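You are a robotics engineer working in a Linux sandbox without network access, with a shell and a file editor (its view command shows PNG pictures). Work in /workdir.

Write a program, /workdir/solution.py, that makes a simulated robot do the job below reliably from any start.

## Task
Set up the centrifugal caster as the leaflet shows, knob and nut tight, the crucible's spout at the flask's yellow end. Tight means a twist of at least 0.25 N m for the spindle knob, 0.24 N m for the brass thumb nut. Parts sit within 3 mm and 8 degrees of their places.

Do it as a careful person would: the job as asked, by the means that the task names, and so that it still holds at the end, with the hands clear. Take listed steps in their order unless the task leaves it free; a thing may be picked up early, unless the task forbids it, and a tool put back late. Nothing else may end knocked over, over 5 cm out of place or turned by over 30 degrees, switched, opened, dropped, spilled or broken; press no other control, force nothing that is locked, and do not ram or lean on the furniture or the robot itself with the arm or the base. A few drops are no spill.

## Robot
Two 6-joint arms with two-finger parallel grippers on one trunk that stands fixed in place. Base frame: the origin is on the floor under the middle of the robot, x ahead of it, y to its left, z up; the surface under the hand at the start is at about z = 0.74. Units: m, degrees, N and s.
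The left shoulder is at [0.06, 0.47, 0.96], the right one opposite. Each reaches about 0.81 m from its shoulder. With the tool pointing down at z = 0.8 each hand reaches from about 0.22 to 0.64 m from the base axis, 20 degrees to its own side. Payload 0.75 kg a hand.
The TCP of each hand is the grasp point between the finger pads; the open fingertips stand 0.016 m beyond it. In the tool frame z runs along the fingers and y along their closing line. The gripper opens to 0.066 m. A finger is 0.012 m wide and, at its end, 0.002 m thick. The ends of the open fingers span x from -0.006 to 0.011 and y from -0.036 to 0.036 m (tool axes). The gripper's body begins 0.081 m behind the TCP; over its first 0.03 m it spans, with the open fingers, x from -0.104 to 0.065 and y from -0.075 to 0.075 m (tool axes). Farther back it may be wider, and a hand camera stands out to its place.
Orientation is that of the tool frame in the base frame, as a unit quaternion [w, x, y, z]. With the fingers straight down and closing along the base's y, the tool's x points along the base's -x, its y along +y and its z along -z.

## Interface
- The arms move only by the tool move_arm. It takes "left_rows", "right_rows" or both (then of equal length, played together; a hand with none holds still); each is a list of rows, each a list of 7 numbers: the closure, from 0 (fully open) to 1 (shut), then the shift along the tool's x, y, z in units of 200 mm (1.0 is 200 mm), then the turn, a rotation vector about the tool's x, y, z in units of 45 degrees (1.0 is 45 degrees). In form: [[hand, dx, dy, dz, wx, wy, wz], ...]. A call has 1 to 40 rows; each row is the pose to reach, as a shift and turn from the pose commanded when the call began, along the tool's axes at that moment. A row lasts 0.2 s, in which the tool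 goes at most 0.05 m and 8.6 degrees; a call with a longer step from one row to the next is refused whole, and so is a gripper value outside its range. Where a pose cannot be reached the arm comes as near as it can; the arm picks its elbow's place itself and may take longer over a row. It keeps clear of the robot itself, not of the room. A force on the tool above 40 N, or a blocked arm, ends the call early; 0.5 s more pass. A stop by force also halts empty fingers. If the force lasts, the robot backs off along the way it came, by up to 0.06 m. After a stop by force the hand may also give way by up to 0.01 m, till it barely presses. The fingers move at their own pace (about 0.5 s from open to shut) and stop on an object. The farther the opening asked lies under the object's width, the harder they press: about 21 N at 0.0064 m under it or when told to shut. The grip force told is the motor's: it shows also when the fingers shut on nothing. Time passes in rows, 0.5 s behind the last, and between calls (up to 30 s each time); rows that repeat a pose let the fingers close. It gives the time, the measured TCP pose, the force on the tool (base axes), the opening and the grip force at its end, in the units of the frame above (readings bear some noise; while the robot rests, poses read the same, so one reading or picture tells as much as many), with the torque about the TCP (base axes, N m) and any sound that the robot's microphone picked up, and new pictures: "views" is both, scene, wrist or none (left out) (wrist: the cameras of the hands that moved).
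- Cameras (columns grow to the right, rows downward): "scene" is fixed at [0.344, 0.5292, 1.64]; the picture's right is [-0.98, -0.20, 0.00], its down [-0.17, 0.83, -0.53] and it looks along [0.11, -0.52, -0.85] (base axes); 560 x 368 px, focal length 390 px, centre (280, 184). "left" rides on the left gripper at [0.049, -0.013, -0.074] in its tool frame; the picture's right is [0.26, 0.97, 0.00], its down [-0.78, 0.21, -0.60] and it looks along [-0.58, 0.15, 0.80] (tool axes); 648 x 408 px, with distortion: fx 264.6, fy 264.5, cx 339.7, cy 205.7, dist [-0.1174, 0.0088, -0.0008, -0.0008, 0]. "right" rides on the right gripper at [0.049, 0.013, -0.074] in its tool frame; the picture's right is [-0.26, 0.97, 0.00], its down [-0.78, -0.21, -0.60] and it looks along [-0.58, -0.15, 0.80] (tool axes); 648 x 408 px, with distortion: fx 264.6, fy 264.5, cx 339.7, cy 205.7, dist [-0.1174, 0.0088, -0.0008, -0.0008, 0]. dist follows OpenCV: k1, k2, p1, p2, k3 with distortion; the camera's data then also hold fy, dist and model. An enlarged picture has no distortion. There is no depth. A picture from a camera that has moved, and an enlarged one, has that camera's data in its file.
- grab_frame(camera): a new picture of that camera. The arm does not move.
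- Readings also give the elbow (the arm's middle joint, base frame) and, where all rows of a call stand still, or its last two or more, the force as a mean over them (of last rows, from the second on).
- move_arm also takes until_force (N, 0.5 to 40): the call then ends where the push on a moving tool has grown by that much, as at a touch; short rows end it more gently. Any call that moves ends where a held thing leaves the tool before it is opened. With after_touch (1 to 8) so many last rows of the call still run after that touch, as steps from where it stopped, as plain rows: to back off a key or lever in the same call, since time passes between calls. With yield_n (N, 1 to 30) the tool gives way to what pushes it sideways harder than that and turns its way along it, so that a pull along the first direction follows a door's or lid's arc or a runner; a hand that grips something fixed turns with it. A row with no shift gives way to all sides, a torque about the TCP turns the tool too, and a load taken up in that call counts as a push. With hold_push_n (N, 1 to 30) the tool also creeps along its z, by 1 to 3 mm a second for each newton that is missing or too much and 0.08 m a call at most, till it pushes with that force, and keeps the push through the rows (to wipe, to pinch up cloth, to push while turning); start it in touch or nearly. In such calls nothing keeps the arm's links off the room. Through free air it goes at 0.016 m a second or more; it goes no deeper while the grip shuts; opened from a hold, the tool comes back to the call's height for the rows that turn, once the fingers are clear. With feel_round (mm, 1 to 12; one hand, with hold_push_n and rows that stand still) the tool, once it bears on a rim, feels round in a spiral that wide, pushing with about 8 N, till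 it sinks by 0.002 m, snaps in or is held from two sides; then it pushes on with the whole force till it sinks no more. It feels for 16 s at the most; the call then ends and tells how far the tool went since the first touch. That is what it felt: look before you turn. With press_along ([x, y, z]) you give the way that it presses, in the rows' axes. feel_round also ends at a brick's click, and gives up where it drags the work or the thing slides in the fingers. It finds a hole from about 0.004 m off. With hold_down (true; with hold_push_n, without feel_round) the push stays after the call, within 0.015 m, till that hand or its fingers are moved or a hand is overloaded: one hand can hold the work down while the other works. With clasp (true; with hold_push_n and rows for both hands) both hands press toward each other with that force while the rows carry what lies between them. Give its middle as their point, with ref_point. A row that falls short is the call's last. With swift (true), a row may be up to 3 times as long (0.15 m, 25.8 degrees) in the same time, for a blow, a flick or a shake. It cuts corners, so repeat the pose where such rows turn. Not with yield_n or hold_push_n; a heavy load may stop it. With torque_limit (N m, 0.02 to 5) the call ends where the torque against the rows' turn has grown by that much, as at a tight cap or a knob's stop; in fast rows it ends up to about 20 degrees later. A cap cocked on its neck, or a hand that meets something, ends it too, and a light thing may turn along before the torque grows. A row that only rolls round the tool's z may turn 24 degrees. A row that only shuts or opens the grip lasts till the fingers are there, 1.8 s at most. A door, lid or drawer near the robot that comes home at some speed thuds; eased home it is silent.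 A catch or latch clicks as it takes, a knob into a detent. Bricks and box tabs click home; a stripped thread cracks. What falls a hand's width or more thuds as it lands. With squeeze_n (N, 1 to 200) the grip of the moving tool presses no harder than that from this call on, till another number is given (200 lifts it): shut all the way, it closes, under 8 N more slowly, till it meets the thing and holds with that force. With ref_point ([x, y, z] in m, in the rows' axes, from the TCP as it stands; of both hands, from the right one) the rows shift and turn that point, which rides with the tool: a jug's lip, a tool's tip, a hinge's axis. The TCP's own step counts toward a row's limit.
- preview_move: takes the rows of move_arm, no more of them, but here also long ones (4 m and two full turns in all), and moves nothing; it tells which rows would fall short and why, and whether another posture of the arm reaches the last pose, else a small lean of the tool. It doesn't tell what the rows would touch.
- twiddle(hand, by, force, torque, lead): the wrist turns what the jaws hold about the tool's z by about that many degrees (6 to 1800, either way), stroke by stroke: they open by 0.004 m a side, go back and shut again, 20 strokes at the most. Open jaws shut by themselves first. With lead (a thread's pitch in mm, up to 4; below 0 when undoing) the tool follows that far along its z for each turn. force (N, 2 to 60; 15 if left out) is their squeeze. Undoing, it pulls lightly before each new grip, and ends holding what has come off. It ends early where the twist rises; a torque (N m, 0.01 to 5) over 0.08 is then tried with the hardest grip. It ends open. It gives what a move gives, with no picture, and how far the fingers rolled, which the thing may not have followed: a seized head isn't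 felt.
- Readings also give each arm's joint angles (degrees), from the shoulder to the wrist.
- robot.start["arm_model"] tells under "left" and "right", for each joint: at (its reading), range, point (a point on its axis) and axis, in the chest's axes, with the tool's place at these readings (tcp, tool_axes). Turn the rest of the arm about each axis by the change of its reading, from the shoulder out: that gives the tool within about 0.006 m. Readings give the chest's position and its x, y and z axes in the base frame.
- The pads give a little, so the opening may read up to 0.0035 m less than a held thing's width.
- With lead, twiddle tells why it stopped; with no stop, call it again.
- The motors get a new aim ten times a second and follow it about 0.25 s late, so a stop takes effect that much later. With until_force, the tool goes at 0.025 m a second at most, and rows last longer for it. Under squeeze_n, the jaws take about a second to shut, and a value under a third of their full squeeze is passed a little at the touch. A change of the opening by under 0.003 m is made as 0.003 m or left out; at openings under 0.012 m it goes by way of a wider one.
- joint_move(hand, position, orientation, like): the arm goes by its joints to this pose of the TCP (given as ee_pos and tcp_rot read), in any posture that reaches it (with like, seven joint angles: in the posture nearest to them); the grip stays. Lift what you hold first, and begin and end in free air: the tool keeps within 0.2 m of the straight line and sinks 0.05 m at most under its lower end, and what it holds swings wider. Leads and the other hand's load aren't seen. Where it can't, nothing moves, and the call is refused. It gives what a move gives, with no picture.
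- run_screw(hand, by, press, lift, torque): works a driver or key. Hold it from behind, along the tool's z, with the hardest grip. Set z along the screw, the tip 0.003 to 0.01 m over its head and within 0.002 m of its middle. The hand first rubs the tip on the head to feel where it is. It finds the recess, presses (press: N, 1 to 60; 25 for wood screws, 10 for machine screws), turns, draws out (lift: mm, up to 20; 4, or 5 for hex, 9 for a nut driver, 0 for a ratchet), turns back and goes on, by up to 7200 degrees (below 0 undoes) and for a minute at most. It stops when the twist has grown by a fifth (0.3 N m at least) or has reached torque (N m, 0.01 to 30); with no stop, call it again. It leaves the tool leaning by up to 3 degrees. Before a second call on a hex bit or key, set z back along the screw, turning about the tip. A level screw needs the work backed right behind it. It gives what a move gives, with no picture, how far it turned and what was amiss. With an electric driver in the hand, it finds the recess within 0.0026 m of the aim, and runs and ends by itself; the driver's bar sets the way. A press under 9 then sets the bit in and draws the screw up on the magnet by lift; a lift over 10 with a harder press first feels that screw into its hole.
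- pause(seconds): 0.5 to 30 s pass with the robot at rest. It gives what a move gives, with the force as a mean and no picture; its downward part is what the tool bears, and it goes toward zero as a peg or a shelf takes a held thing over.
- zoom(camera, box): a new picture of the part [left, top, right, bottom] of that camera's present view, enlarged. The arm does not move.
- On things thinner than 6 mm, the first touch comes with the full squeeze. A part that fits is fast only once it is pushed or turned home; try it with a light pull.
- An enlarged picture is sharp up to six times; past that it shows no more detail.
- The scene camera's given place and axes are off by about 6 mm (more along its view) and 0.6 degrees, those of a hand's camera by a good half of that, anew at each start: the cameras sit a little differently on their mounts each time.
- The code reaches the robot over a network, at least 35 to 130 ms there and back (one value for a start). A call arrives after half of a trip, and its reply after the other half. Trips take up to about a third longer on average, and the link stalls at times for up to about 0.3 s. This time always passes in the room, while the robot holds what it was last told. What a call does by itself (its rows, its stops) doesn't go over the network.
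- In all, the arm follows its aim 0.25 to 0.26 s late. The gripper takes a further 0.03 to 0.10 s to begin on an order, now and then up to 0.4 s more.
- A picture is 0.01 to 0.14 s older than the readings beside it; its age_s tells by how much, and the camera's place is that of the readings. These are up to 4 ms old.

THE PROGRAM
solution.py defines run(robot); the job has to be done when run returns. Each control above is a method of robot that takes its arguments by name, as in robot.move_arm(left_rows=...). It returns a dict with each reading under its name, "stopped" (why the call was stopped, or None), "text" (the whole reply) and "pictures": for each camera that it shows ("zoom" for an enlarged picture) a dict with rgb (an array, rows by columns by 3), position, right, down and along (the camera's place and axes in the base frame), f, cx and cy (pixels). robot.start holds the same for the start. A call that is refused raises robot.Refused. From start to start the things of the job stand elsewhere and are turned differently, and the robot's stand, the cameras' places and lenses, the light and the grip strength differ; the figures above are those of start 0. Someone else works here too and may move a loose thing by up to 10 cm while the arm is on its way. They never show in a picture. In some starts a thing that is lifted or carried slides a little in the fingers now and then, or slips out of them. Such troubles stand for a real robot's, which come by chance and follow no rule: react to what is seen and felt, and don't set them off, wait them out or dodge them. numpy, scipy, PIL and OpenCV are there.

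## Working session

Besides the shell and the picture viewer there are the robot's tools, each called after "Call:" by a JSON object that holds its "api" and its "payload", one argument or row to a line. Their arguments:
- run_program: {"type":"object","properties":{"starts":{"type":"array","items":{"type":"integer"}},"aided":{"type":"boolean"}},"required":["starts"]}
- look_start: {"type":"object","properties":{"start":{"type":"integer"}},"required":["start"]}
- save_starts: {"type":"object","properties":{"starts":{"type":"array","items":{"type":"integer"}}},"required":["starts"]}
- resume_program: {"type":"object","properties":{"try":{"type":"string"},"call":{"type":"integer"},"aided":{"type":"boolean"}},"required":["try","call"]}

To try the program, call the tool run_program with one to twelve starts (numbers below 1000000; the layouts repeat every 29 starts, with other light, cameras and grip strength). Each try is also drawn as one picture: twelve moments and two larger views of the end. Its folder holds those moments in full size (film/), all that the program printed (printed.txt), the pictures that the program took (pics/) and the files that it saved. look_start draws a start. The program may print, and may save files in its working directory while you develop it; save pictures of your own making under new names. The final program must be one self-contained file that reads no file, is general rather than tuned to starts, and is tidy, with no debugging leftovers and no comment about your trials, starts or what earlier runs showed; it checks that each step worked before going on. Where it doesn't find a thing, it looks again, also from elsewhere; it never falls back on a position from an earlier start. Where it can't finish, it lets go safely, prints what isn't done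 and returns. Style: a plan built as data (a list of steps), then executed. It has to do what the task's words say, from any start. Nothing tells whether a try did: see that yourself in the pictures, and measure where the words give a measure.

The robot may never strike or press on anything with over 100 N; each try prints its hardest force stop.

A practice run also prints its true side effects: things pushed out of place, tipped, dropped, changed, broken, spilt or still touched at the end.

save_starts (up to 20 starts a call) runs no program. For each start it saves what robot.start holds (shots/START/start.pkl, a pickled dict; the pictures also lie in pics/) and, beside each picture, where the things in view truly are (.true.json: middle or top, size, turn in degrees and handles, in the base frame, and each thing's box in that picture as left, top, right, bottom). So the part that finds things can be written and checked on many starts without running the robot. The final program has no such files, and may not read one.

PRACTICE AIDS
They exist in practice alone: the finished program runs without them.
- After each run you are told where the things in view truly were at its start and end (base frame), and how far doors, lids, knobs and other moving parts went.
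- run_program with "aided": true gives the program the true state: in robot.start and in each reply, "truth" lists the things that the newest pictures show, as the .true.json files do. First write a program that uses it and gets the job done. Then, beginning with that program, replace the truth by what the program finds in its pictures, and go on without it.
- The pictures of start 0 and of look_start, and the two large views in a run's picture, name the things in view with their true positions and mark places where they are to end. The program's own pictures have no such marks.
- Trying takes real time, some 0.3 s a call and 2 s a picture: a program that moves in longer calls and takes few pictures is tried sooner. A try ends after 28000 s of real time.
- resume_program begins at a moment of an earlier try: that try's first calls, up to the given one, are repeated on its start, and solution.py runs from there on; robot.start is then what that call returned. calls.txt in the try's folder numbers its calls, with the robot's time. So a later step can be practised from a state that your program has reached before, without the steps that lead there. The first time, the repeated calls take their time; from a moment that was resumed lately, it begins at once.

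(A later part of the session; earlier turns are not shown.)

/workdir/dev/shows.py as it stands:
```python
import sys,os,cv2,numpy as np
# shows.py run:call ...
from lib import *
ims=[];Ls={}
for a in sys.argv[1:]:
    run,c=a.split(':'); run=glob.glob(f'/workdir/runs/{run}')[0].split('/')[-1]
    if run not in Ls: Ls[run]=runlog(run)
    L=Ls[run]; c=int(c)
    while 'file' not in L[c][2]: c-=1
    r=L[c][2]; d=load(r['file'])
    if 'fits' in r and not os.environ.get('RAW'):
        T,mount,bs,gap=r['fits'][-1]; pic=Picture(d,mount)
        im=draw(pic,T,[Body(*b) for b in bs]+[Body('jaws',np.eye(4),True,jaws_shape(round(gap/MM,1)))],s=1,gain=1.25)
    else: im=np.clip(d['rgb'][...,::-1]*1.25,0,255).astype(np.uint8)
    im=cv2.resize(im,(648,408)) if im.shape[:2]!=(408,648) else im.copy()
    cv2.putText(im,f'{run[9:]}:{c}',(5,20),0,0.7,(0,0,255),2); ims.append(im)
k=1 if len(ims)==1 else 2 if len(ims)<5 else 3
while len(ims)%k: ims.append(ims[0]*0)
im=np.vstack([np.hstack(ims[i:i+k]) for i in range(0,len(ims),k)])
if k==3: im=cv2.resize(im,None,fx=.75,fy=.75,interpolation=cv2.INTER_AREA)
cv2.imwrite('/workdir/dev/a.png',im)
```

```bash
cd /workdir; cat src/e_hand.py
```

```text
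# ------------------------------------------------------------------ the robot's arms

UPPER_ARM, FOREARM, HAND, KINK = 0.3059, 0.3, 0.1997, 11.31 * DEG
JOINT_RANGE = np.array([[-170, -100, 28.5, -150, 10, -173], [170, 69.5, 170, 150, 124, 173]]) * DEG
FLANGE = np.array([[0, 0, 1.0], [0, 1, 0], [-1, 0, 0]])
DOWN = np.diag([-1.0, 1, -1])
WIDEST = 0.066
TRUNK_FRONT, TRUNK_TOP = 0.178, 0.847
SHOULDER_TORQUE, HEAVY = 12.0, 0.5
OUTERMOST = np.vstack([oblong(-15, 15, -75, 75, -81), oblong(0, 59, -25, 25, -80), oblong(-24, 24, -56, 56, -45),
                       oblong(-104, 30, -25, 25, -105), oblong(-30, 30, -25, 25, -150)]) * MM


class Trouble(Exception):
    """Something did not go as planned."""


def chain(shoulder, q):
    """The tool's pose at these joint angles, and a point on each joint's axis with that axis."""
    R0 = rz(q[0])
    elbow = shoulder + R0 @ ry(q[1] + KINK) @ UP * UPPER_ARM
    R2 = R0 @ ry(q[1] + q[2] - np.pi / 2)
    wrist = elbow + R2[:, 0] * FOREARM
    R4 = R2 @ rx(q[3]) @ ry(q[4])
    T = pose(wrist + R4[:, 0] * HAND, R4 @ rx(q[5]) @ FLANGE)
    return T, [shoulder, shoulder, elbow, wrist, wrist, wrist], [UP, R0[:, 1], R0[:, 1], R2[:, 0], R4[:, 1], R4[:, 0]]


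def jacobian(shoulder, q):
    """How the tool shifts and turns, in its own axes, with each joint."""
    T, points, axes = chain(shoulder, q)
    return np.c_[np.cross(axes, T[:3, 3] - points) @ T[:3, :3], axes @ T[:3, :3]].T


def wrist_of(T):
    return T[:3, 3] - HAND * T[:3, 2]


def joints_for(shoulder, T):
    w = wrist_of(T) - shoulder
    d = np.clip(norm(w), 0.05, UPPER_ARM + FOREARM - 1e-4)
    waist = np.arctan2(w[1], w[0])
    lift = np.arctan2(norm(w[:2]), w[2]) - np.arccos((UPPER_ARM ** 2 + d * d - FOREARM ** 2) / (2 * UPPER_ARM * d))
    bend = np.pi - np.arccos((UPPER_ARM ** 2 + FOREARM ** 2 - d * d) / (2 * UPPER_ARM * FOREARM))
    M = (rz(waist) @ ry(lift + bend - np.pi / 2)).T @ T[:3, :3] @ FLANGE.T
    return np.array([waist, lift - KINK, bend + KINK, np.arctan2(M[1, 0], -M[2, 0]),
                     np.arccos(np.clip(M[0, 0], -1, 1)), np.arctan2(M[0, 1], M[0, 2])])


def tool_turn(heading=0.0, lean=0.0, cant=0.0):
    """Fingers down, then leaned so that they point toward a heading, and canted to one side."""
    return rz(heading) @ rx(cant) @ ry(-lean) @ DOWN


class Errors:
    """What the pictures have told about the readings: offsets of the six joints and a shift in the
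    room, as a Gaussian process over the posture, the load and the time."""

    def __init__(self):
        self.states, self.slopes, self.values, self.noises = np.zeros((0, 8)), [], [], []
        self.weights = np.zeros((0, 9))
        self.count = 0

    @staticmethod
    def kernel(a, b):
        apart = a[:, None] - b
        near = np.exp(-0.5 * (norm(apart[..., :6])[..., None] / (20 * DEG)) ** 2)
        lately = 0.6 ** abs(apart[..., 7:])
        load = (a[:, None, 6:7] * b[:, 6:7]) * np.array([0, 1, 1, 0.5, 0.5, 0])
        joints = 3 ** 2 + 1.2 ** 2 * np.exp(-0.5 * (apart[..., :6] / (35 * DEG)) ** 2) + 0.2 ** 2 * near + 4 * load
        shift = np.array([15, 15, 3]) ** 2 + 0.7 ** 2 * near + 0.5 ** 2 * lately
        return np.concatenate([(joints + 0.1 ** 2 * lately) * DEG ** 2, shift * MM ** 2], -1)

    def at(self, q, load):
        return (self.kernel(np.r_[q, load, self.count][None], self.states)[0] * self.weights).sum(0)

    def learn(self, q, load, slope, value, noise):
        self.count += 1
        self.states = np.vstack([self.states, np.r_[q, load, self.count]])[-60:]
        self.slopes, self.values, self.noises = (
            (old + [new])[-60:] for old, new in ((self.slopes, slope), (self.values, value), (self.noises, noise)))
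        J, n = np.array(self.slopes), len(self.states)
        K = np.einsum("aik,abk,bjk->aibj", J, self.kernel(self.states, self.states), J, optimize=True)
        K[np.arange(n), :, np.arange(n)] += self.noises
        solved = np.linalg.solve(K.reshape(6 * n, 6 * n), np.ravel(self.values))
        self.weights = np.einsum("aik,ai->ak", J, solved.reshape(n, 6))


class Hand:
    """An arm with its gripper and camera. Poses given to it and taken from it are true ones."""

    def __init__(self, robot, side):
        self.robot, self.side = robot, side
        self.sign = 1 if side == "left" else -1
        self.shoulder = np.array([0.06, 0.47 * self.sign, 0.96])
        self.flip = np.array([-self.sign, 1, 1, -self.sign, 1, -self.sign])
        self.errors, self.held, self.grasp, self.load, self.opening = Errors(), None, None, 0.0, WIDEST
        self.extra_sag, self.extra_rub, self.strength = np.zeros(6), np.zeros(6), SHOULDER_TORQUE
        self.read(robot.start)
        self.aim, self.aim_known = self.q, False
        self.lens = robot.start["pictures"][side]
        self.told_mount = self.mount = inv(self.read_pose(self.q)) @ camera_pose(self.lens)
        self.view, self.offset_sums = Picture(self.lens, self.mount), 0.1 * np.eye(6, 7)
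        self.home = pose((0.28, 0.42 * self.sign, 1.06), DOWN)

    def read_pose(self, q):
        return chain(self.shoulder, q)[0]

    def true_pose(self, q):
        error = self.errors.at(q, self.load)
        return pose(error[6:]) @ self.read_pose(q + error[:6])

    def readings_for(self, T):
        q = joints_for(self.shoulder, T)
        for _ in range(3):
            error = self.errors.at(q, self.load)
            q = joints_for(self.shoulder, pose(-error[6:]) @ T) - error[:6]
        return q

    @property
    def T(self):
        return self.true_pose(self.q)

    def read(self, reply):
        self.reply = reply
        self.gap = reply[self.side + "_finger_gap"]
        self.q = np.delete(reply[self.side + "_joint angles"], 2) * DEG * self.flip
        turned = Rotation.from_quat(np.roll(reply[self.side + "_tcp_rot"], -1)).as_matrix()
        self.sharpen(pose(reply[self.side + "_ee_pos"], turned), 0.04 * DEG)

    def read_camera(self, camera):
        """Take in the camera's given place, less its steady offsets from the tool's readings."""
        read, seen = self.read_pose(self.q), camera @ inv(self.told_mount)
        slope = np.c_[read[:3, :3], np.eye(3)]
        self.offset_sums += slope.T @ np.c_[slope, (seen - read)[:3, 3]]
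        offsets = np.linalg.solve(self.offset_sums[:, :6], self.offset_sums[:, 6])
        self.sharpen(pose(-slope @ offsets) @ seen, 0.1 * DEG)

    def sharpen(self, T, doubt):
        """Bring the joint readings into line with a reading of the tool's pose."""
        weights = 1 / slack(0.12, 0.12, 0.06, 0.06)
        J = jacobian(self.shoulder, self.q) * weights[:, None]
        miss = between(self.read_pose(self.q), T) * weights
        self.q = self.q + np.linalg.solve(J.T @ J + np.eye(6) / doubt ** 2, J.T @ miss)

    def learn(self, T, covariance):
        """Take in that a picture shows the tool at T."""
        error = self.errors.at(self.q, self.load)
        for _ in range(2):
            guess = pose(error[6:]) @ self.read_pose(self.q + error[:6])
            slope = np.c_[jacobian(self.shoulder, self.q + error[:6]), np.r_[guess[:3, :3].T, np.zeros((3, 3))]]
            miss = between(guess, T)
            value = miss + slope @ error
            spread = np.r_[[(2 * DEG) ** 2] * 6, [(5 * MM) ** 2] * 3][:, None] * slope.T
            error = error + spread @ np.linalg.solve(slope @ spread + covariance, miss)
        self.errors.learn(self.q, self.load, slope, value, covariance)

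    def lag(self, q, way):
        """How far the soft joints stay from their aim when they come from below (1) or above (-1)."""
        T, points, axes = chain(self.shoulder, q)
        sinks = -np.cross(axes, T[:3, 3] - points)[:, 2]
        out = norm((points[3] - self.shoulder)[:2])
        sag = sinks * (np.array([0, 0, 0.8, 2.2, 2.0, 0]) + self.load * np.array([0, 2.1, 3.5, 9, 9, 0]))
        sag[1] += 3.1 * out
        rub = np.array([0.14, 0.55 + 0.47 * sag[1], 0.45, 0.15, 0.2, 0.2])
        return (sag - way * rub) * DEG + self.extra_sag - way * self.extra_rub

    def send(self, aims, openings=None, **options):
        """Play these joint aims, one a row."""
        rows, last = [], self.aim
        for aim, opening in zip(aims, openings or [self.opening] * len(aims)):
            x = between(self.read_pose(last), self.read_pose(aim))
            count = int(max(norm(x[:3]) / 0.047, norm(x[3:]) / (8.2 * DEG))) + 1
            rows += [(last + (aim - last) * k / count, opening) for k in range(1, count + 1)]
            last = aim
        for first in range(0, len(rows), 40):
            part, origin = rows[first:first + 40], self.read_pose(self.aim)
            options[self.side + "_rows"] = [
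                np.r_[1 - opening / WIDEST, between(origin, self.read_pose(aim)) / slack(200, 200, 45, 45)].tolist()
                for aim, opening in part]
            self.read(self.robot.move_arm(**options))
            self.aim, self.opening = part[-1]
            self.aim_known &= "out of reach" not in self.reply["text"]
            if self.reply["stopped"]:
                self.aim, self.aim_known = self.q, False
                raise Trouble(f"the {self.side} arm stopped: {self.reply['stopped']}")

    def jump(self, q):
        """Go by the joints, after which the motors' aim is known exactly."""
        T = self.read_pose(q)
        self.read(self.robot.joint_move(
            hand=self.side, position=T[:3, 3].tolist(), like=np.insert(q * self.flip / DEG, 2, 0).tolist(),
            orientation=np.roll(Rotation.from_matrix(T[:3, :3]).as_quat(), 1).tolist()))
        self.aim, self.aim_known = q, True

    def renew_aim(self):
        if not self.aim_known:
            self.jump(np.clip(self.q - self.lag(self.q, 0), *JOINT_RANGE))

    def leads(self, path):
        """The aims that lead the joints through these readings, and the way that each goes last."""
        way, aims = np.zeros(6), []
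        for last, q in zip([self.q] + path, path):
            way = np.clip(way + (q - last) / (0.08 * DEG), -1, 1)
            aims.append(np.clip(q - self.lag(q, way), *JOINT_RANGE))
        return aims, way

    def paced(self, path):
        """These readings, with more between them where the shoulder lifts with most of its strength."""
        steps = []
        for last, q in zip([self.q] + path, path):
            stride = np.interp(self.effort(last, self.load), (0.7, 0.8, 0.9), (12, 3, 1)) * DEG
            steps += list(np.linspace(last, q, int(max(0, last[1] - q[1]) / stride) + 2)[1:])
        return steps

    def follow(self, poses, free=True):
        """Go through these poses, one a row, and ease off so that the joints stay where they are.
        In free air a share of the miss is allowed for from then on."""
        poses = [T if self.reaches(T) else self.eased(T) for T in poses]
        path = self.paced([self.readings_for(T) for T in poses])
        aims, way = self.leads(path)
        self.send(aims + [aims[-1], np.clip(path[-1] - self.lag(path[-1], 0), *JOINT_RANGE)])
        if free:
            self.aim_known &= abs(self.q - path[-1])[[0, 3, 4, 5]].max() < 1.6 * DEG
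            if norm(self.T[:3, 3] - poses[-1][:3, 3]) > 0.015:
                self.aim_known, self.extra_sag, self.extra_rub = False, np.zeros(6), np.zeros(6)
                raise Trouble(f"the {self.side} hand was held up")
            miss = 0.25 * np.clip(self.q - path[-1], -0.6 * DEG, 0.6 * DEG) * self.aim_known
            miss[1] *= way[1] > 0 or self.lifts(self.q, self.load)
            self.extra_sag += miss
            self.extra_rub[1] -= miss[1] * way[1]
            self.renew_aim()

    def line(self, T, pace=0.02):
        """Poses from here to T, with the wrist on a straight line."""
        start = self.T
        x = between(start, T)
        count = int(max(norm(x[:3]) / pace, norm(x[3:]) / (6 * DEG))) + 1
        return [pose(wrist_of(start) * (1 - t) + wrist_of(T) * t, start[:3, :3] @ turn(x[3:] * t)) @ pose(UP * HAND)
                for t in np.arange(1, count + 1) / count]

    def go(self, T, across=5 * MM, height=6 * MM, pace=0.02, tries=7):
        """Go straight to T and correct till the tool is within these distances of it, aiming beyond it where
        friction keeps the tool too high or too low."""
        beyond = 0.0
        for attempt in range(tries):
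            goal = self.eased(T)
            miss = self.T[:3, 3] - goal[:3, 3]
            if norm(miss[:2]) < across and abs(miss[2]) < height and norm(between(self.T, goal)[3:]) < 1.2 * DEG:
                break
            if attempt > 1:
                beyond -= 0.5 * np.clip(miss[2], -3 * MM, 3 * MM)
                across, height = across + 0.3 * MM, height + 0.5 * MM
            self.follow(self.line(raised(goal, beyond), pace))

    def rub(self, T, point, radius, press):
        """Go to T and aim `press` lower, sweeping a point of the tool to and fro in one direction after another.
        The shoulder presses; under a heavy load, which would take it too far, the elbow does."""
        heavy = self.load > HEAVY
        q = self.readings_for(raised(self.eased(raised(T, -press), heavy), 0 if heavy else press))
        true, points, axes = chain(self.shoulder, q + self.errors.at(q, self.load)[:6])
        lever = np.c_[np.cross(axes, apply(true, point) - points), axes @ true[:3, 2]].T
        t = np.arange(1, 39)[:, None]
        sweeps = radius * np.sin(t * np.pi / 4) * np.c_[np.cos(t * np.pi / 38), np.sin(t * np.pi / 38), 0 * t]
        rolls = radius / 0.17 * np.sin(t * np.pi / 2.6)
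        wiggle = np.c_[0 * t, 0 * t, np.linalg.solve(lever[:, 2:], np.c_[sweeps, rolls].T).T]
        aim = q - self.lag(q, np.eye(6)[2 if heavy else 1])
        aim[1] -= 0 if heavy else press / lever[2, 1]
        self.send(list(np.clip(self.aim + np.minimum(t / 6, 1) * (aim + wiggle - self.aim), *JOINT_RANGE)) + [aim])

    def effort(self, q, load):
        """The share of its strength that the shoulder needs to lift the arm with a load."""
        T, points, _ = chain(self.shoulder, q)
        out = ([points[2], points[3], T[:3, 3]] - self.shoulder) @ rz(q[0])[:, 0]
        return out @ (9.5, 8.0, 3.5 + 9.81 * load) / self.strength

    def lifts(self, q, load):
        return self.effort(q, load) < 0.96

    def reaches(self, T):
        _, lift, bend, *_ = self.readings_for(T)
        return lift < JOINT_RANGE[1, 1] and bend > JOINT_RANGE[0, 2] + 1.5 * DEG

    def gets_to(self, T):
        """Whether the way to T spares the shoulder a lift that is beyond it with what it holds now."""
        return self.lifts(self.q, self.load) or not self.held or \
            self.readings_for(raised(T, self.T[2, 3] - T[2, 3] - 0.03))[1] > self.q[1]

    def tipped(self, T, pivot, angle):
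        """T, tipped about a point away from the shoulder."""
        return pose(pivot, turn(unit(np.cross(UP, wrist_of(T) - self.shoulder)) * angle)) @ pose(-pivot) @ T

    def eased(self, T, shoulder_rests=False):
        """T, tipped about the held part or the fingertips as far as it takes to reach it and to spare the
        shoulder a lift that is beyond it."""
        pivot, angles = (T @ self.held.T if self.held else T)[:3, 3], np.arange(-15, 5) * DEG
        _, lift, bend, *_ = np.transpose([self.readings_for(self.tipped(T, pivot, angle)) for angle in angles])
        resting, farthest = np.interp([self.q[1], JOINT_RANGE[1, 1] - DEG], np.maximum.accumulate(lift), angles)
        straightest = np.interp(-JOINT_RANGE[0, 2] - 2.5 * DEG, -bend, angles)
        wanted = resting if shoulder_rests or resting > 0 and not self.lifts(self.q, self.load) else 0.0
        return self.tipped(T, pivot, min(wanted, farthest, straightest))

    def rise(self, height, pace=0.02):
        self.follow(self.line(self.eased(raised(self.T, height)), pace), free=False)

    def grip(self, opening):
        if opening != self.opening:
            self.send([self.aim], [opening])

    def holds(self):
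        return self.gap > max(self.grasp.width - 6 * MM, 0.5 * MM)

    def empty(self):
        self.held.T, self.held.held = self.T @ self.held.T, False
        self.held, self.load = None, 0.0

    def strain(self, T, load=0.0, lifting=False):
        """How awkward a pose is; infinite where it is out of reach or the load cannot be lifted from it."""
        if norm(wrist_of(T) - self.shoulder) > 0.63:
            return np.inf
        q = self.readings_for(T)
        if (q < JOINT_RANGE[0] + 3 * DEG).any() or (q > JOINT_RANGE[1] - np.array([3, 1, 3, 3, 3, 3]) * DEG).any():
            return np.inf
        room, effort = self.trunk_room(q), self.effort(q, load)
        if room < 4 * MM or lifting and effort > 0.965:
            return np.inf
        q = q / DEG
        nearness = np.maximum(0, [q[1] - 66.5, (60 - q[2]) / 18, abs(q[3]) / 70, (40 - q[4]) / 20, abs(q[5]) / 130,
                                  2 - room / 0.008])
        return nearness @ nearness + (25 if lifting else 8) * max(0, effort - 0.88)

    def trunk_room(self, q):
        x, _, z = apply(self.read_pose(q), OUTERMOST).T
        return np.maximum(x - TRUNK_FRONT, z - TRUNK_TOP).min()

    def calibrate(self):
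        """Find where the camera sits from where it shows the open fingers."""
        self.grip(WIDEST)
        jaws, here = self.jaws(), np.eye(4)
        picture = self.picture(oblong(0, 0, -0.036, 0.036, 0.01), 0.012)
        snap(picture, here, jaws, [pose(self.mount[:3, 2] * d * MM) for d in range(-15, 16, 3)], (), 0.012)
        for reach in (25, 10):
            fit([picture], here, slack(), {jaws: slack(5, 5, 0.07, 0.07)}, reach=reach)
        if jaws.support > 0.65:
            self.view.mount = self.mount = inv(jaws.T) @ self.mount
        return jaws.support > 0.65

    def jaws(self):
        return Body("jaws", np.eye(4), True, jaws_shape(round(self.gap / MM, 1)))

    def picture(self, points=None, margin=0.0):
        """A picture of the whole view, or enlarged so that it holds these points of the tool frame."""
        if points is None:
            data = self.robot.grab_frame(camera=self.side)["pictures"][self.side]
        else:
            X = apply(inv(self.mount), points)
            X = np.concatenate([X + (a, b, 0) for a in (-margin, margin) for b in (-margin, margin)])
            flat = np.clip(X[:, :2] / np.maximum(X[:, 2:], 0.01), (-1.5, -1), (1.5, 1))
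            r2, (k1, k2) = (flat ** 2).sum(1, keepdims=True), self.lens["dist"][:2]
            uv = flat * (1 + k1 * r2 + k2 * r2 ** 2) * self.lens["f"] + (self.lens["cx"], self.lens["cy"])
            whole = np.array(self.lens["rgb"].shape[1::-1])
            size = whole * np.clip((np.ptp(uv, axis=0) / whole).max(), 1 / 6, 0.9)
            corner = np.clip((uv.min(0) + uv.max(0) - size) / 2, 0, whole - size)
            box = np.r_[corner, corner + size].astype(int).tolist()
            data = self.robot.zoom(camera=self.side, box=box)["pictures"]["zoom"]
        self.read_camera(camera_pose(data))
        return Picture(data, self.mount)
```

```bash
cd /workdir; cat src/c_parts.py; ls runs/ 2>/dev/null | tail -3; ls -d */ ; cat dev/l.sh
```

```text
# ------------------------------------------------------------------ the caster's parts and the gripper

def add_pin(shape, x, y, r, z0, z1):
    return shape.lathe([(r, z0), (r, z1 - 1.3), (r - 1, z1)], x, y, 16)


def base_shape():
    s = Shape(3)
    s.loft([oblong(e - 79.7, 79.7 - e, e - 69.7, 69.7 - e, z, 3 - 0.9 * e) for e, z in
            ((2.5, 0), (0.75, 0.75), (0, 2.5), (0, 7.5), (0.75, 9.25), (2.5, 10))], soft=range(6))
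    s.lathe([(61.8, 10), (60.5, 42.2), (59.7, 44.8), (48, 49.7)], soft=(1, 2, 3))
    s.spacing = 1.5
    s.lathe([(35.8, 49.7), (35.8, 61.7)], sides=32, soft=(0,))
    s.spacing = 1
    s.lathe([(5.5, 62), (5.5, 69), (5, 70.5)], sides=16, soft=(1, 2))
    for x, y, z in oblong(-67.2, 67.2, -57.3, 57.3, 11):
        s.mark(circle(3.8, z, x, y, 16))
    return add_pin(add_pin(s, 0, 0, 4.7, 69, 100), 24, 0, 3, 62, 71)


def arm_shape():
    s = Shape(3).box(-150, 182, -20, 20, 0, 12).box(177, 182, -20, 20, 12, 66)
    s.spacing = 1
    s.mark(circle(6.2, 12)).mark(circle(3.5, 12, 24, 0, 24))
    for x, y in ((52, 0), (84, 0), (142, 11), (142, -11)):
        add_pin(s, x, y, 3, 12, 19)
    return add_pin(s, -120, 0, 4, 12, 64.5)


def disc_shape(r, top, hole, sides=48, boss=0):
    s = Shape().lathe([(r, boss), (r, top)], sides=sides).mark(circle(hole, top))
    return s.lathe([(r / 2, 0), (r / 2, boss)], drawn=False) if boss else s


def carriage_shape():
    s = Shape().box(-31.8, 31.8, -24.8, 24.8, 0.3, 15.8)
    s.solids = []
    s.box(-31.8, 31.8, -24.8, 24.8, 0, 8, drawn=False)
    for a in (-1, 1):
        s.box(*sorted((a * 27.5, a * 31.8)), -24.8, 24.8, 0, 15.8, drawn=False)
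        s.box(-31.8, 31.8, *sorted((a * 20.5, a * 24.8)), 0, 15.8, drawn=False)
        s.mark(circle(3.6, 8.2, a * 16, 0, 20))
    return s.mark(oblong(-27.5, 27.5, -20.5, 20.5, 15.8)).mark(oblong(-27.2, 27.2, -20.2, 20.2, 8.2))


def cradle_shape():
    s = Shape().box(-20, 20, -9.6, 9.6, 0, 8, drawn=False)
    for a in (-1, 1):
        s.loft([[(x, a * y, z) for y, z in ((9.6, 0), (28, 0), (28, 24.3), (26, 24.3), (9.6, 8))]
                for x in (-20, 20)], crease=20)
        s.mark(circle(3.8, 8, 0, a * 11, 20))
        s.line((a * 20, -9.6, 8), (a * 20, 9.6, 8), UP, (a, 0, 0))
        s.line((a * 20, -9.6, 0), (a * 20, 9.6, 0), -UP, (a, 0, 0))
    seam = np.isclose(abs(s.edges[:, 1]), 9.6 * MM) & (s.edges[:, 2] < 7.99 * MM)
    s.edges = s.edges[~seam]
    return s


def crucible_shape():
    s = Shape().loft([oblong(e - 25.7, 26.9 - e, e - 19.2, 19.2 - e, z, 11.2 - e / 2) for e, z in
                      ((2.2, 1), (0, 5), (0, 34), (1.8, 36))], soft=range(4))
    s.mark(oblong(-20.3, 21.5, -13.1, 13.1, 36.1, 6)).mark(circle(3.6, 41, 0, 26.1, 16)[:, [2, 0, 1]], (1, 0, 0))
    return s.loft([circle(r, x, 0, 26.1, 24)[:, [2, 0, 1]] for r, x in ((8.1, 26), (8.1, 39), (6, 41))], soft=range(3))


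def flask_shape():
    def ring(r, x):
        return circle(r, x, 0, 25, 48)[:, [2, 0, 1]]

    s = Shape().loft([ring(25, -29.8), ring(25, 29.8)])
    for x in (-27.7, -20.5):
        for a, b in zip(ring(25.1, x), np.roll(ring(25.1, x), -1, 0)):
            outward = unit((a + b) / 2 - (x, 0, 25))
            s.line(a, b, outward, outward)
    return s.mark(ring(23.5, -29.8), (-1, 0, 0)).mark(ring(23.5, 29.8), (1, 0, 0))


@lru_cache(None)
def jaws_shape(gap):
    s = Shape()
    for a in (-1, 1):
        def at(x, y, z):
            return x, a * (gap / 2 + y), z

        s.loft([[at(x0, y0, z), at(x1, y0, z), at(x1, y1, z), at(x0, y1, z)] for x0, x1, y0, y1, z in
                ((-1.3, 8.7, 0, 1.4, 14.9), (-19, 17.9, 4.9, 23.7, -34))])
        for x in (-9.1, 8.4):
            s.line(at(2, 1.75, -2.4), at(x, 4.9, -34), (0, -a, 0), (0, -a, 0))
        s.loft([[at(x0, 5, z), at(x1, 5, z), at(x2, 10, z), at(x2, y, z), at(x0, y, z)] for x0, x1, x2, y, z in
                ((-19, 18, 19, 24, -34), (-22, 22, 28, 40, -46), (-26, 25, 33, 40, -66))], drawn=False)
    return s


def gripper_shape():
    s = Shape(10).box(-28, 28, -75, 75, -111, -68).box(-30, 30, -30, 30, -200, -111)
    return s.box(-120, -28, -25, 25, -135, -78).box(28, 65, -27, 27, -100, -72)


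# tint: log brightness, red over green and green over blue, against the bench.
# patch: middle, length and width of what has that tint, in mm. symmetry: like positions in a turn.
Kind = namedtuple("Kind", "shape tint patch symmetry mass")
GREEN, RED, YELLOW, BLUE = (-0.3, -0.21, 0.1), (-0.45, 0.7, 0.04), (0.0, 0.2, 0.85), (-0.55, -0.32, -0.35)
BLACK, GREY, WHITE = (-0.75, 0.0, -0.03), (-0.15, 0.0, -0.02), (0.4, 0.04, 0.05)
ROUND = 48
KINDS = {
    "base": Kind(base_shape(), GREEN, (0, 0, 20, 160, 140), 1, 0.0),
    "arm": Kind(arm_shape(), GREEN, (16, 0, 10, 332, 42), 1, 0.55),
    "collar": Kind(disc_shape(16, 10, 5.5), GREY, (0, 0, 8, 30, 30), ROUND, 0.05),
    "knob": Kind(disc_shape(21, 20, 5.3, 8, 6), BLACK, (0, 0, 16, 38, 38), 8, 0.03),
    "large weight": Kind(disc_shape(26, 12, 4.6), RED, (0, 0, 10, 46, 46), ROUND, 0.2),
    "small weight": Kind(disc_shape(20, 12, 4.6), RED, (0, 0, 10, 36, 36), ROUND, 0.12),
    "nut": Kind(disc_shape(15.5, 14, 4.3, 12, 4), YELLOW, (0, 0, 12, 28, 28), 12, 0.05),
    "carriage": Kind(carriage_shape(), BLACK, (0, 0, 10, 64, 50), 2, 0.05),
    "cradle": Kind(cradle_shape(), BLUE, (0, 0, 14, 40, 56), 2, 0.05),
    "crucible": Kind(crucible_shape(), WHITE, (2, 0, 32, 54, 38), 1, 0.05),
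    "flask": Kind(flask_shape(), YELLOW, (-24, 0, 45, 9, 44), 1, 0.2),
}
# How a dropped part may lie: turned about its z and then about y, in degrees. With that its tint and symmetry,
# where the pads can take it, in its upright frame, and its width there.
Fall = namedtuple("Fall", "part spin pitch tint symmetry at width")
FALLS = {
    "crucible on its left side": Fall("crucible", 90, -90, WHITE, 1, (0.6, -10, 9), 52.6),
    "crucible on its right side": Fall("crucible", -90, -90, WHITE, 1, (0.6, 10, 9), 52.6),
    "crucible on its back": Fall("crucible", 0, -90, WHITE, 1, (4, 0, 18), 38),
    "crucible on its rim": Fall("crucible", 0, 180, WHITE, 1, (4, 0, 16), 38),
    "cradle on its face": Fall("cradle", 0, -90, BLUE, 1, (4, 0, 13), 56),
    "cradle on its side": Fall("cradle", -90, -90, BLUE, 1, (0, 20, 8), 40),
    "cradle on its ridges": Fall("cradle", 0, 180, BLUE, 2, (0, 0, 10), 56),
    "flask on its yellow end": Fall("flask", 0, -90, WHITE, ROUND, (2, 0, 25), 50),
    "flask on its plain end": Fall("flask", 180, -90, WHITE, ROUND, (-2, 0, 25), 50),
}


def lying(fall):
    """The pose of a fallen part over the spot on the bench that is under the pads."""
    R = ry(fall.pitch * DEG) @ rz(fall.spin * DEG)
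    return pose((*-R[:2] @ fall.at * MM, -(KINDS[fall.part].shape.corners @ R[2]).min()), R)


def fallen_kind(fall):
    shape = Shape().joined(KINDS[fall.part].shape, lying(fall))
    low, high = shape.corners.min(0) / MM, shape.corners.max(0) / MM
    patch = (*(low + high)[:2] / 2, 0.7 * high[2], *0.9 * (high - low)[:2])
    return Kind(shape, fall.tint, patch, fall.symmetry, KINDS[fall.part].mass)


KINDS.update({name: fallen_kind(fall) for name, fall in FALLS.items()})
GRIPPER, FOREARM_SHAPE = gripper_shape(), Shape(20).box(-250, 25, -30, 30, -28, 28)
FLASK_REST = Shape(8).box(-35, 35, -36, 36, 0, 12)
LEAFLET = Shape(15).loft([[(-4, y, 0), (195, y, 0), (165, y, 275), (134, y, 275)] for y in (-222, 222)])


050_start133
050_start134
050_start135
bak/
dev/
pics/
runs/
shots/
src/
start0/
#!/bin/bash
/workdir/dev/lg.sh $1 $2 $3 400 | sed 's/M\[[^]]*\] //; s/pic[0-9]* //; s/-0\.0\b/0/g; s/\b0\.0\b/0/g; s/ok=True //; s/follow/f/; s/change //; s/sup //' | cut -c1-${4:-170}
```

```bash
cd /workdir; cat src/g_place.py
```

```text
# ------------------------------------------------------------------ what is where

FLASK_ON_REST = 6 * MM
VIEWS = [(0.36, 0.10), (0.22, 0.12), (0.47, 0.15), (0.52, 0.30), (0.36, 0.32), (0.22, 0.33),
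         (0.29, 0.02), (0.42, 0.23), (0.29, 0.22), (0.56, 0.42), (0.42, 0.45)]


def resting_height(body):
    return BENCH + FLASK_ON_REST * (body.name == "flask")


class Workplace:
    """The two hands and all that they have seen."""

    def __init__(self, robot):
        self.robot, self.hands = robot, [Hand(robot, side) for side in ("left", "right")]
        self.base, self.rotor, self.rest, self.leaflet, self.loose = None, None, None, None, []
        self.lost, self.obstacles, self.misgrasps = [], [], Counter()

    def things(self):
        return [body for body in [self.base, self.rotor, self.rest, self.leaflet] + self.loose + self.obstacles
                if body and not body.held]

    def screens(self, hand):
        return [hand.jaws()] + [body for body in [hand.held] + self.things() if body and body not in self.obstacles]

    def miss(self, part):
        """Take in that a part is no longer where it was thought to be."""
        for hand in self.hands:
            if hand.held is part:
                hand.empty()
        self.loose.remove(part)
        self.lost.append(Body(FALLS[part.name].part, part.T) if part.name in FALLS else part)

    # -------------------------------------------------------------- moving clear of things

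    def gap_around(self, T, shape, skip=None, far=0.02):
        """The room between a shape at T and the things."""
        skin = apply(T, shape.skin)
        low, high = skin.min(0), skin.max(0)
        for thing in self.things():
            theirs, their_low, their_high = thing.extent()
            if thing is not skip and max(*(low - their_high), *(their_low - high)) < far:
                far = thing.shape.distance(apply(inv(thing.T), skin), far)
                far = shape.distance(apply(inv(T), theirs), far)
        return far

    def headroom(self, points):
        """The room over the bench and over low things that may stand beside the parts."""
        return (points[:, 2] - BENCH - 0.045 * (abs(points[:, 1] - self.base.T[1, 3]) > 0.41)).min()

    def clearance(self, hand, T, opening, skip=None):
        """The room around the fingers, and around the rest of the gripper and the forearm."""
        fingers = self.gap_around(T, jaws_shape(round(opening / MM)), skip)
        q = joints_for(hand.shoulder, T)
        forearm = self.gap_around(pose(wrist_of(T), rz(q[0]) @ ry(q[1] + q[2] - np.pi / 2)), FOREARM_SHAPE)
        return fingers, min(self.gap_around(T, GRIPPER, skip), forearm, self.headroom(apply(T, GRIPPER.skin)))

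    def crossing(self, hand, start, goal):
        """Poses from one to the other that are in reach, turning either way round, or None."""
        spin = Rotation.from_matrix(goal[:3, :3] @ start[:3, :3].T).as_quat()
        short = wrap(2 * np.arctan2(spin[2], spin[3]))
        for angle in (short, short - np.copysign(2 * np.pi, short)):
            rest = rotvec((rz(angle) @ start[:3, :3]).T @ goal[:3, :3])
            count = int(max(norm(wrist_of(goal) - wrist_of(start)) / 0.03, (abs(angle) + norm(rest)) / (6 * DEG))) + 2
            poses = [pose(wrist_of(start * (1 - t) + goal * t), rz(angle * t) @ start[:3, :3] @ turn(rest * t))
                     @ pose(UP * HAND) for t in np.linspace(0, 1, count)]
            path = np.array([hand.readings_for(T) for T in poses])
            if (abs(np.clip(path, *JOINT_RANGE) - path)[1:, 3:] == 0).all() and abs(np.diff(path, axis=0)).max() < 1:
                return poses
        if not hand.held:
            first, last = hand.readings_for(start), hand.readings_for(goal)
            return [hand.true_pose(q) for q in np.linspace(first, last, int(abs(last - first).max() / (5 * DEG)) + 2)]

    def passes(self, hand, T, room):
        jaws = jaws_shape(round(hand.gap / MM))
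        if min(*self.clearance(hand, T, hand.gap), self.headroom(apply(T, jaws.corners))) < room \
                or hand.trunk_room(hand.readings_for(T)) < 4 * MM:
            return False
        if not hand.held:
            return True
        skin = apply(T @ hand.held.T, hand.held.shape.skin)
        return min(self.gap_around(T @ hand.held.T, hand.held.shape), self.headroom(skin),
                   np.maximum(skin[:, 0] - TRUNK_FRONT, skin[:, 2] - TRUNK_TOP).min() + 0.01) >= room

    def travel(self, hand, goal):
        """Up, across at the lowest height that clears everything, and down to the goal."""
        for other in self.hands:
            if other is not hand and goal is not hand.home and norm((other.T - other.home)[:3, 3]) > 0.06:
                self.travel(other, other.home)
        start = hand.T
        for height in np.arange(min(start[2, 3], goal[2, 3]), 1.12, 0.02):
            ends = [raised(T, max(0, height - T[2, 3])) for T in (start, goal)]
            poses = self.crossing(hand, *ends)
            if poses and (not self.base or all(self.passes(hand, T, 0.016) for T in poses)):
                down = np.linspace(ends[1][2, 3] - goal[2, 3], 0, int((ends[1][2, 3] - goal[2, 3]) / 0.02) + 2)
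                if hand.held:
                    hand.follow(hand.line(ends[0]))
                across = poses[1:] if hand.held else hand.line(ends[0], 0.03) + poses
                hand.follow(across + [raised(goal, dz) for dz in down])
                return
        raise Trouble(f"the {hand.side} hand has no clear way")

    def set_jaws(self, hand, opening):
        """Open or close the empty fingers, once they have risen clear of things."""
        for _ in range(3 if self.base and opening != hand.opening else 0):
            if self.gap_around(hand.T, hand.jaws().shape) < 0.012:
                hand.rise(0.02, 0.01)
        hand.grip(opening)

    # -------------------------------------------------------------- looking

    def measure(self, hand, picture, free, reach, start=None):
        """Fit the bodies and the hand's pose to a picture; keep the result if the first body fits."""
        bodies, before = list(free), {body: body.T for body in free}
        carrier, covariance = fit([picture], hand.T, slack(8, 8, 2.5, 2.5), free, self.screens(hand), reach, start)
        first = bodies[0]
        if first in self.loose and first.kind.symmetry == 1:
            wrong = first.support < 0.48 or marks_support(picture, carrier, first, self.screens(hand)) < 0.42
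        else:
            wrong = first.support < (0.55 if first in self.loose else 0.5)
        if wrong or first.seen < 40:
            for body in bodies:
                body.T = before[body]
            return False
        hand.learn(carrier, 6 * covariance[:6, :6] + np.diag(slack(0.1, 0.1, 0.05, 0.05) ** 2))
        change = covariance[6:, :6] @ np.linalg.solve(covariance[:6, :6], between(carrier, hand.T))
        for body, x in zip(bodies, change.reshape(-1, 6)):
            body.T = body.T @ step(x)
        return True

    def look(self, hand, free, doubt, focus=None):
        """Look closely at the first of these bodies, which may seem off by `doubt`, and at what is held."""
        target = next(iter(free))
        focus = apply(target.T, target.shape.corners) if focus is None else focus
        points = apply(inv(hand.T), focus)
        if hand.held:
            near = apply(hand.held.T, hand.held.shape.skin)
            points = np.vstack([points, near[norm(near) < 0.07]])
        picture = hand.picture(points, doubt + 3 * MM)
        if hand.held:
            self.find_held(hand, picture)
        expected, middle = target.T, focus.mean(0)
        ray = middle - (hand.T @ hand.mount)[:3, 3]
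        start = None
        if doubt > 3 * MM:
            spins = (0,) if target.kind.symmetry == ROUND or doubt < 8 * MM else (-4 * DEG, 0, 4 * DEG)
            depths = np.linspace(-doubt, doubt, 2 * int(doubt / norm(ray) * 25) + 3) * 0.7
            snap(picture, hand.T, target, [pose(middle + unit(ray) * depth, rz(spin)) @ pose(-middle) @ expected
                                           for depth, spin in product(depths, spins)], self.screens(hand), doubt)
            if target.name == "arm" and target in self.loose:
                slide_along(picture, hand.T, target, self.screens(hand), doubt)
            start, target.T = expected @ inv(target.T) @ hand.T, expected
        depths = apply(in_camera(picture, hand.T, target), outline(picture, hand.T, target, most=100)[0])[:, 2]
        return self.measure(hand, picture, free, 3.5 * MM * picture.f / np.median([*depths, norm(ray)]), start)

    def find_held(self, hand, picture):
        """Measure how the part sits in the fingers, where it may have slid or swung."""
        part, screens = hand.held, self.screens(hand)
        if not hand.holds():
            raise Trouble(f"the {part.name} is not in the fingers")
        if not in_sight(picture, hand.T, part, screens, 0.35):
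            return
        before, swings = part.T, [(0,), (-6, -3, 3, 6), (-24, -18, -12), (12, 18, 24)]
        groups = [[pose(PAD - hand.T[2, :3] * drop, ry(angle * DEG)) @ pose(-PAD) @ before for angle in angles]
                  for drop, angles in product((0, 0.014), swings)]
        settle(picture, hand.T, part, groups, screens, 8 * MM)
        if part.support < 0.4:
            part.T = before
            raise Trouble(f"the {part.name} does not show in the fingers")

    def sight(self, hand, part, doubt):
        """Look closely at a part that lies on the bench, or at the stretch of it near the fingers."""
        skin = apply(part.T, part.shape.skin)
        away = norm(skin - hand.T[:3, 3])
        lift, tilt = (6, 4) if part.propped else (0.2, 0.1)
        free = {part: slack(15, lift, tilt, 8 * (part.kind.symmetry < ROUND))}
        return self.look(hand, free, doubt, skin[away < np.hypot(away.min(), 0.08)])

    # -------------------------------------------------------------- searching

    def search(self, hand, picture, name, propped=False):
        """The thing of this name, lying flat or propped on something, that the picture shows and a closer
        look confirms, with that closer picture."""
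        screens, kind, found = self.screens(hand), KINDS[name], []
        view = PlanView(picture, hand.T, [body for body in screens if body is not self.rest])
        if self.base:
            view.seen &= (abs(GRID - self.base.T[:2, 3] + (0.1, 0)) < (0.38, 0.45)).all(-1)
        for poses in view.guesses(kind, 3 if propped else 8):
            body = Body(name, poses[0])
            rests = map(kind.shape.on_edge, tilts(12, 8, 16, 28)) if propped \
                else [pose(UP * (resting_height(body) - BENCH))]
            score = snap(picture, hand.T, body, [T @ rest for T, rest in product(poses, rests)], screens, 0.01)
            if score > (0.25 if kind.tint == GREEN else 0.42) and share_seen(picture, hand.T, body, screens) > 0.6:
                found.append((score, body))
        for _, body in sorted(found, key=lambda guess: -guess[0])[:3]:
            close = hand.picture(apply(inv(hand.T) @ body.T, body.shape.corners), 0.012)
            if self.confirm(hand, close, body, screens, view.bench):
                return body, close
        return None, None

    def confirm(self, hand, picture, body, screens, bench):
        """Whether the body, as it is or turned to look much alike, has the picture's edges and its own tint."""
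        marked, propped, results = body.kind.symmetry == 1 and body.name != "base", body.propped, []
        guesses = [body.T, body.T @ body.shape.end_for_end] if marked else [body.T]
        if body.kind.symmetry <= 2 and (body.name in FALLS or not marked):
            guesses += [T @ pose(R=rz(np.pi / 2)) for T in guesses]
        turns = np.array(list(product(*[(-5, 0, 5) if propped else (0,)] * 2, (-6, -3, -1.5, 0, 1.5, 3, 6)))) * DEG
        for guess in guesses:
            snap(picture, hand.T, body, [guess @ pose(R=turn(vector)) for vector in turns], screens, 0.012)
            if body.name == "arm":
                fit([picture], hand.T, slack(), {body: slack(8, 8, 1, 4)}, screens, 14)
                slide_along(picture, hand.T, body, screens, 0.08)
            for reach in (24, 14, 7)[not propped:]:
                fit([picture], hand.T, slack(), {body: slack(8, 8, 3, 4)}, screens, reach)
            marks = np.nan_to_num(marks_support(picture, hand.T, body, screens)) if marked else 1
            results.append((marks, body.support, body.T))
        marks, body.support, body.T = max(results, key=lambda result: result[0] + result[1])
        x, y, z, length, width = np.array(body.kind.patch) * MM
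        spots = [(x + a * length, y + b * width, z) for a, b in product(np.linspace(-0.42, 0.42, 8), repeat=2)]
        uv = picture.project(apply(in_camera(picture, hand.T, body), spots))
        u, v = uv[picture.shows(uv)].astype(int).T
        tinted = (likeness(picture.tone[v, u] @ TINT.T - bench, body.kind.tint) > 0.2).sum() > 0.25 * len(spots)
        height = body.extent()[1][2] if propped else body.T[2, 3]
        lies = abs(height - resting_height(body)) < (0.025 if self.base else 0.07) \
            and tilt_of(body.T) < (45 if propped else 12) * DEG
        enough = (0.45 if body.name == "arm" else 0.6) + 0.1 * (propped or body.name in FALLS)
        return marks > 0.5 and body.support > enough and tinted and lies

    def views(self, near=None):
        """The hands' places for a look at the bench; those that show the point `near` come first."""
        views = [(hand, pose((x, y * hand.sign, 1.02), DOWN)) for some in (VIEWS[:3], VIEWS[3:6], VIEWS[6:])
                 for hand in self.hands for x, y in some]
        return views if near is None else sorted(views, key=lambda view: norm(view[1][:2, 3] + (0.08, 0) - near[:2]))

    def views_of(self, hand, spot):
        """The hand's places for a look at a spot from its own side."""
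        heading = np.arctan2(*(spot - hand.shoulder)[1::-1])
        views = [pose((*spot[:2], 0.98), rz(heading + aside * DEG)) @ pose((-back, 0, 0), tool_turn(0, 0.4))
                 for back, aside in ((0.08, 0), (0.1, 15), (0.1, -15), (0.13, 0), (0.16, 0), (0.2, 0))]
        return [(hand, view) for view in views if hand.strain(view) < np.inf]

    def hands_by(self, spot):
        return sorted(self.hands, key=lambda hand: norm(hand.shoulder - spot))

    def pictures(self, views):
        """Go to one view after another and give the hand with its picture."""
        for hand, view in views:
            self.set_jaws(hand, WIDEST)
            self.travel(hand, view)
            if hand.mount is not hand.told_mount or hand.calibrate():
                yield hand, hand.picture()

    def find_base(self):
        """Find the caster's base, and set the readings of both hands right by it."""
        for finder, picture in self.pictures(self.views()):
            rough, _ = self.search(finder, picture, "base")
            if rough and all(self.orient(hand, rough.T[:3, 3]) for hand in self.hands_by(rough.T[:3, 3])):
                return
            self.base = None
        raise Trouble("the caster's base is not to be seen")

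    def orient(self, hand, spot):
        """Look at the base from the hand's own side. The first hand to see it fixes its pose."""
        for _, picture in self.pictures(self.views_of(hand, spot)):
            known, self.base = self.base, None
            seen, close = self.search(hand, picture, "base")
            self.base = known or seen and self.base_with_pin(hand, seen.T)
            if seen and self.base:
                ends = round(wrap(yaw_of(self.base.T) - yaw_of(seen.T)) / np.pi)
                start = self.base.T @ inv(seen.T @ pose(R=rz(ends * np.pi))) @ hand.T
                if self.measure(hand, close, {self.base: slack()}, 6, start):
                    return True
            self.base = known
        return False

    def base_with_pin(self, hand, T):
        """The base seen at T, put level and square on the bench and turned as its drive pin shows, or None."""
        ends = [T, T @ pose(R=rz(np.pi))]
        hub = hand.picture(apply(inv(hand.T) @ T, circle(36, 66) * MM))
        contrasts = np.array([pin_contrast(hub, hand, end) for end in ends])
        if not contrasts.max() > 2 * contrasts.min():
            return None
        T = ends[contrasts.argmax()]
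        skew = wrap(yaw_of(T), np.pi / 2)
        square = flattened(T) @ pose(R=rz(-skew * (abs(skew) < 10 * DEG)))
        return Body("base", flattened(pose(wrist_of(hand.T) - wrist_of(square @ inv(T) @ hand.T)) @ square))

    def survey(self, names, near=None):
        """Look from one place after another till these things are found. Gives what is still missing."""
        names = list(names)
        for hand, picture in self.pictures(self.views(near) if names else ()):
            if share_seen(picture, hand.T, self.base, self.screens(hand)) > 0.5:
                self.look(hand, {self.base: slack()}, 0.015)
            for name in list(names):
                body = self.recognise(hand, picture, name, near is not None)
                if body and self.take_in(body):
                    names.remove(name)
            if not names:
                break
        return names

    def recognise(self, hand, picture, name, lost):
        """The part as the picture shows it, or None. One that was lost may also have fallen over or be propped up."""
        def evidence(body):
            return (body.support - 0.5) * body.seen if body else -np.inf

        ways = [name] + [way for way, fall in FALLS.items() if fall.part == name and lost]
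        flat = max((self.search(hand, picture, way)[0] for way in ways), key=evidence)
        if lost and name != "flask" and (not flat or flat.propped or flat.support < 0.7):
            propped, _ = self.search(hand, picture, name, True)
            if propped and propped.propped and evidence(propped) > 0.9 * evidence(flat):
                return propped
        if flat:
            eye = (hand.T @ hand.mount)[:3, 3]
            ray = flat.T[:3, 3] - eye
            flat.T = pose(eye + ray * (resting_height(flat) - eye[2]) / ray[2], rz(yaw_of(flat.T)))
        return flat

    def take_in(self, body):
        """Count a part among the loose ones, unless a known thing is in its place."""
        if self.gap_around(body.T, body.shape, self.rest) < -5 * MM or \
                any(norm((body.T - other.T)[:3, 3]) < 0.02 for other in self.loose):
            return False
        self.loose.append(body)
        if body.name == "flask" and not self.rest:
            self.rest = Body("rest", flattened(body.T), shape=FLASK_REST)
        return True

    def find_leaflet(self):
        """Find the leaflet's stand with the scene camera, which the known things set right."""
        scene = self.robot.start["pictures"]["scene"]
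        camera, pictures = camera_pose(scene), [Picture(scene)]
        for hand in self.hands:
            self.travel(hand, hand.home)
            picture = Picture(self.robot.grab_frame(camera="scene")["pictures"]["scene"])
            _, uv, normal = map(np.vstack, zip(*[outline(picture, camera, body, (), 80) for body in self.things()]))
            picture.centre = picture.centre + best_shift(picture, uv, normal, 16, 1)[0]
            pictures.append(picture)
        score, T = leaflet_in(pictures, camera, self.base)
        if score < 0.25:
            raise Trouble("the leaflet is not to be seen")
        self.leaflet = Body("leaflet", T, shape=LEAFLET)
```

```bash
cd /workdir; ls runs/050_start125 | head; ls runs/050_start125/film; cd dev; python3 shows.py 050_start125:125 050_start125:127 050_start125:131 050_start125:135 050_start125:137 050_start125:145
```

```text
calls.txt
film
film.png
log.pkl
log.txt
pics
printed.txt
solution.py
state_107.pkl
state_145.pkl
00_0s.png
01_21s.png
02_41s.png
03_60s.png
04_75s.png
05_98s.png
06_112s.png
07_139s.png
08_167s.png
09_202s.png
10_247s.png
11_289s.png
```

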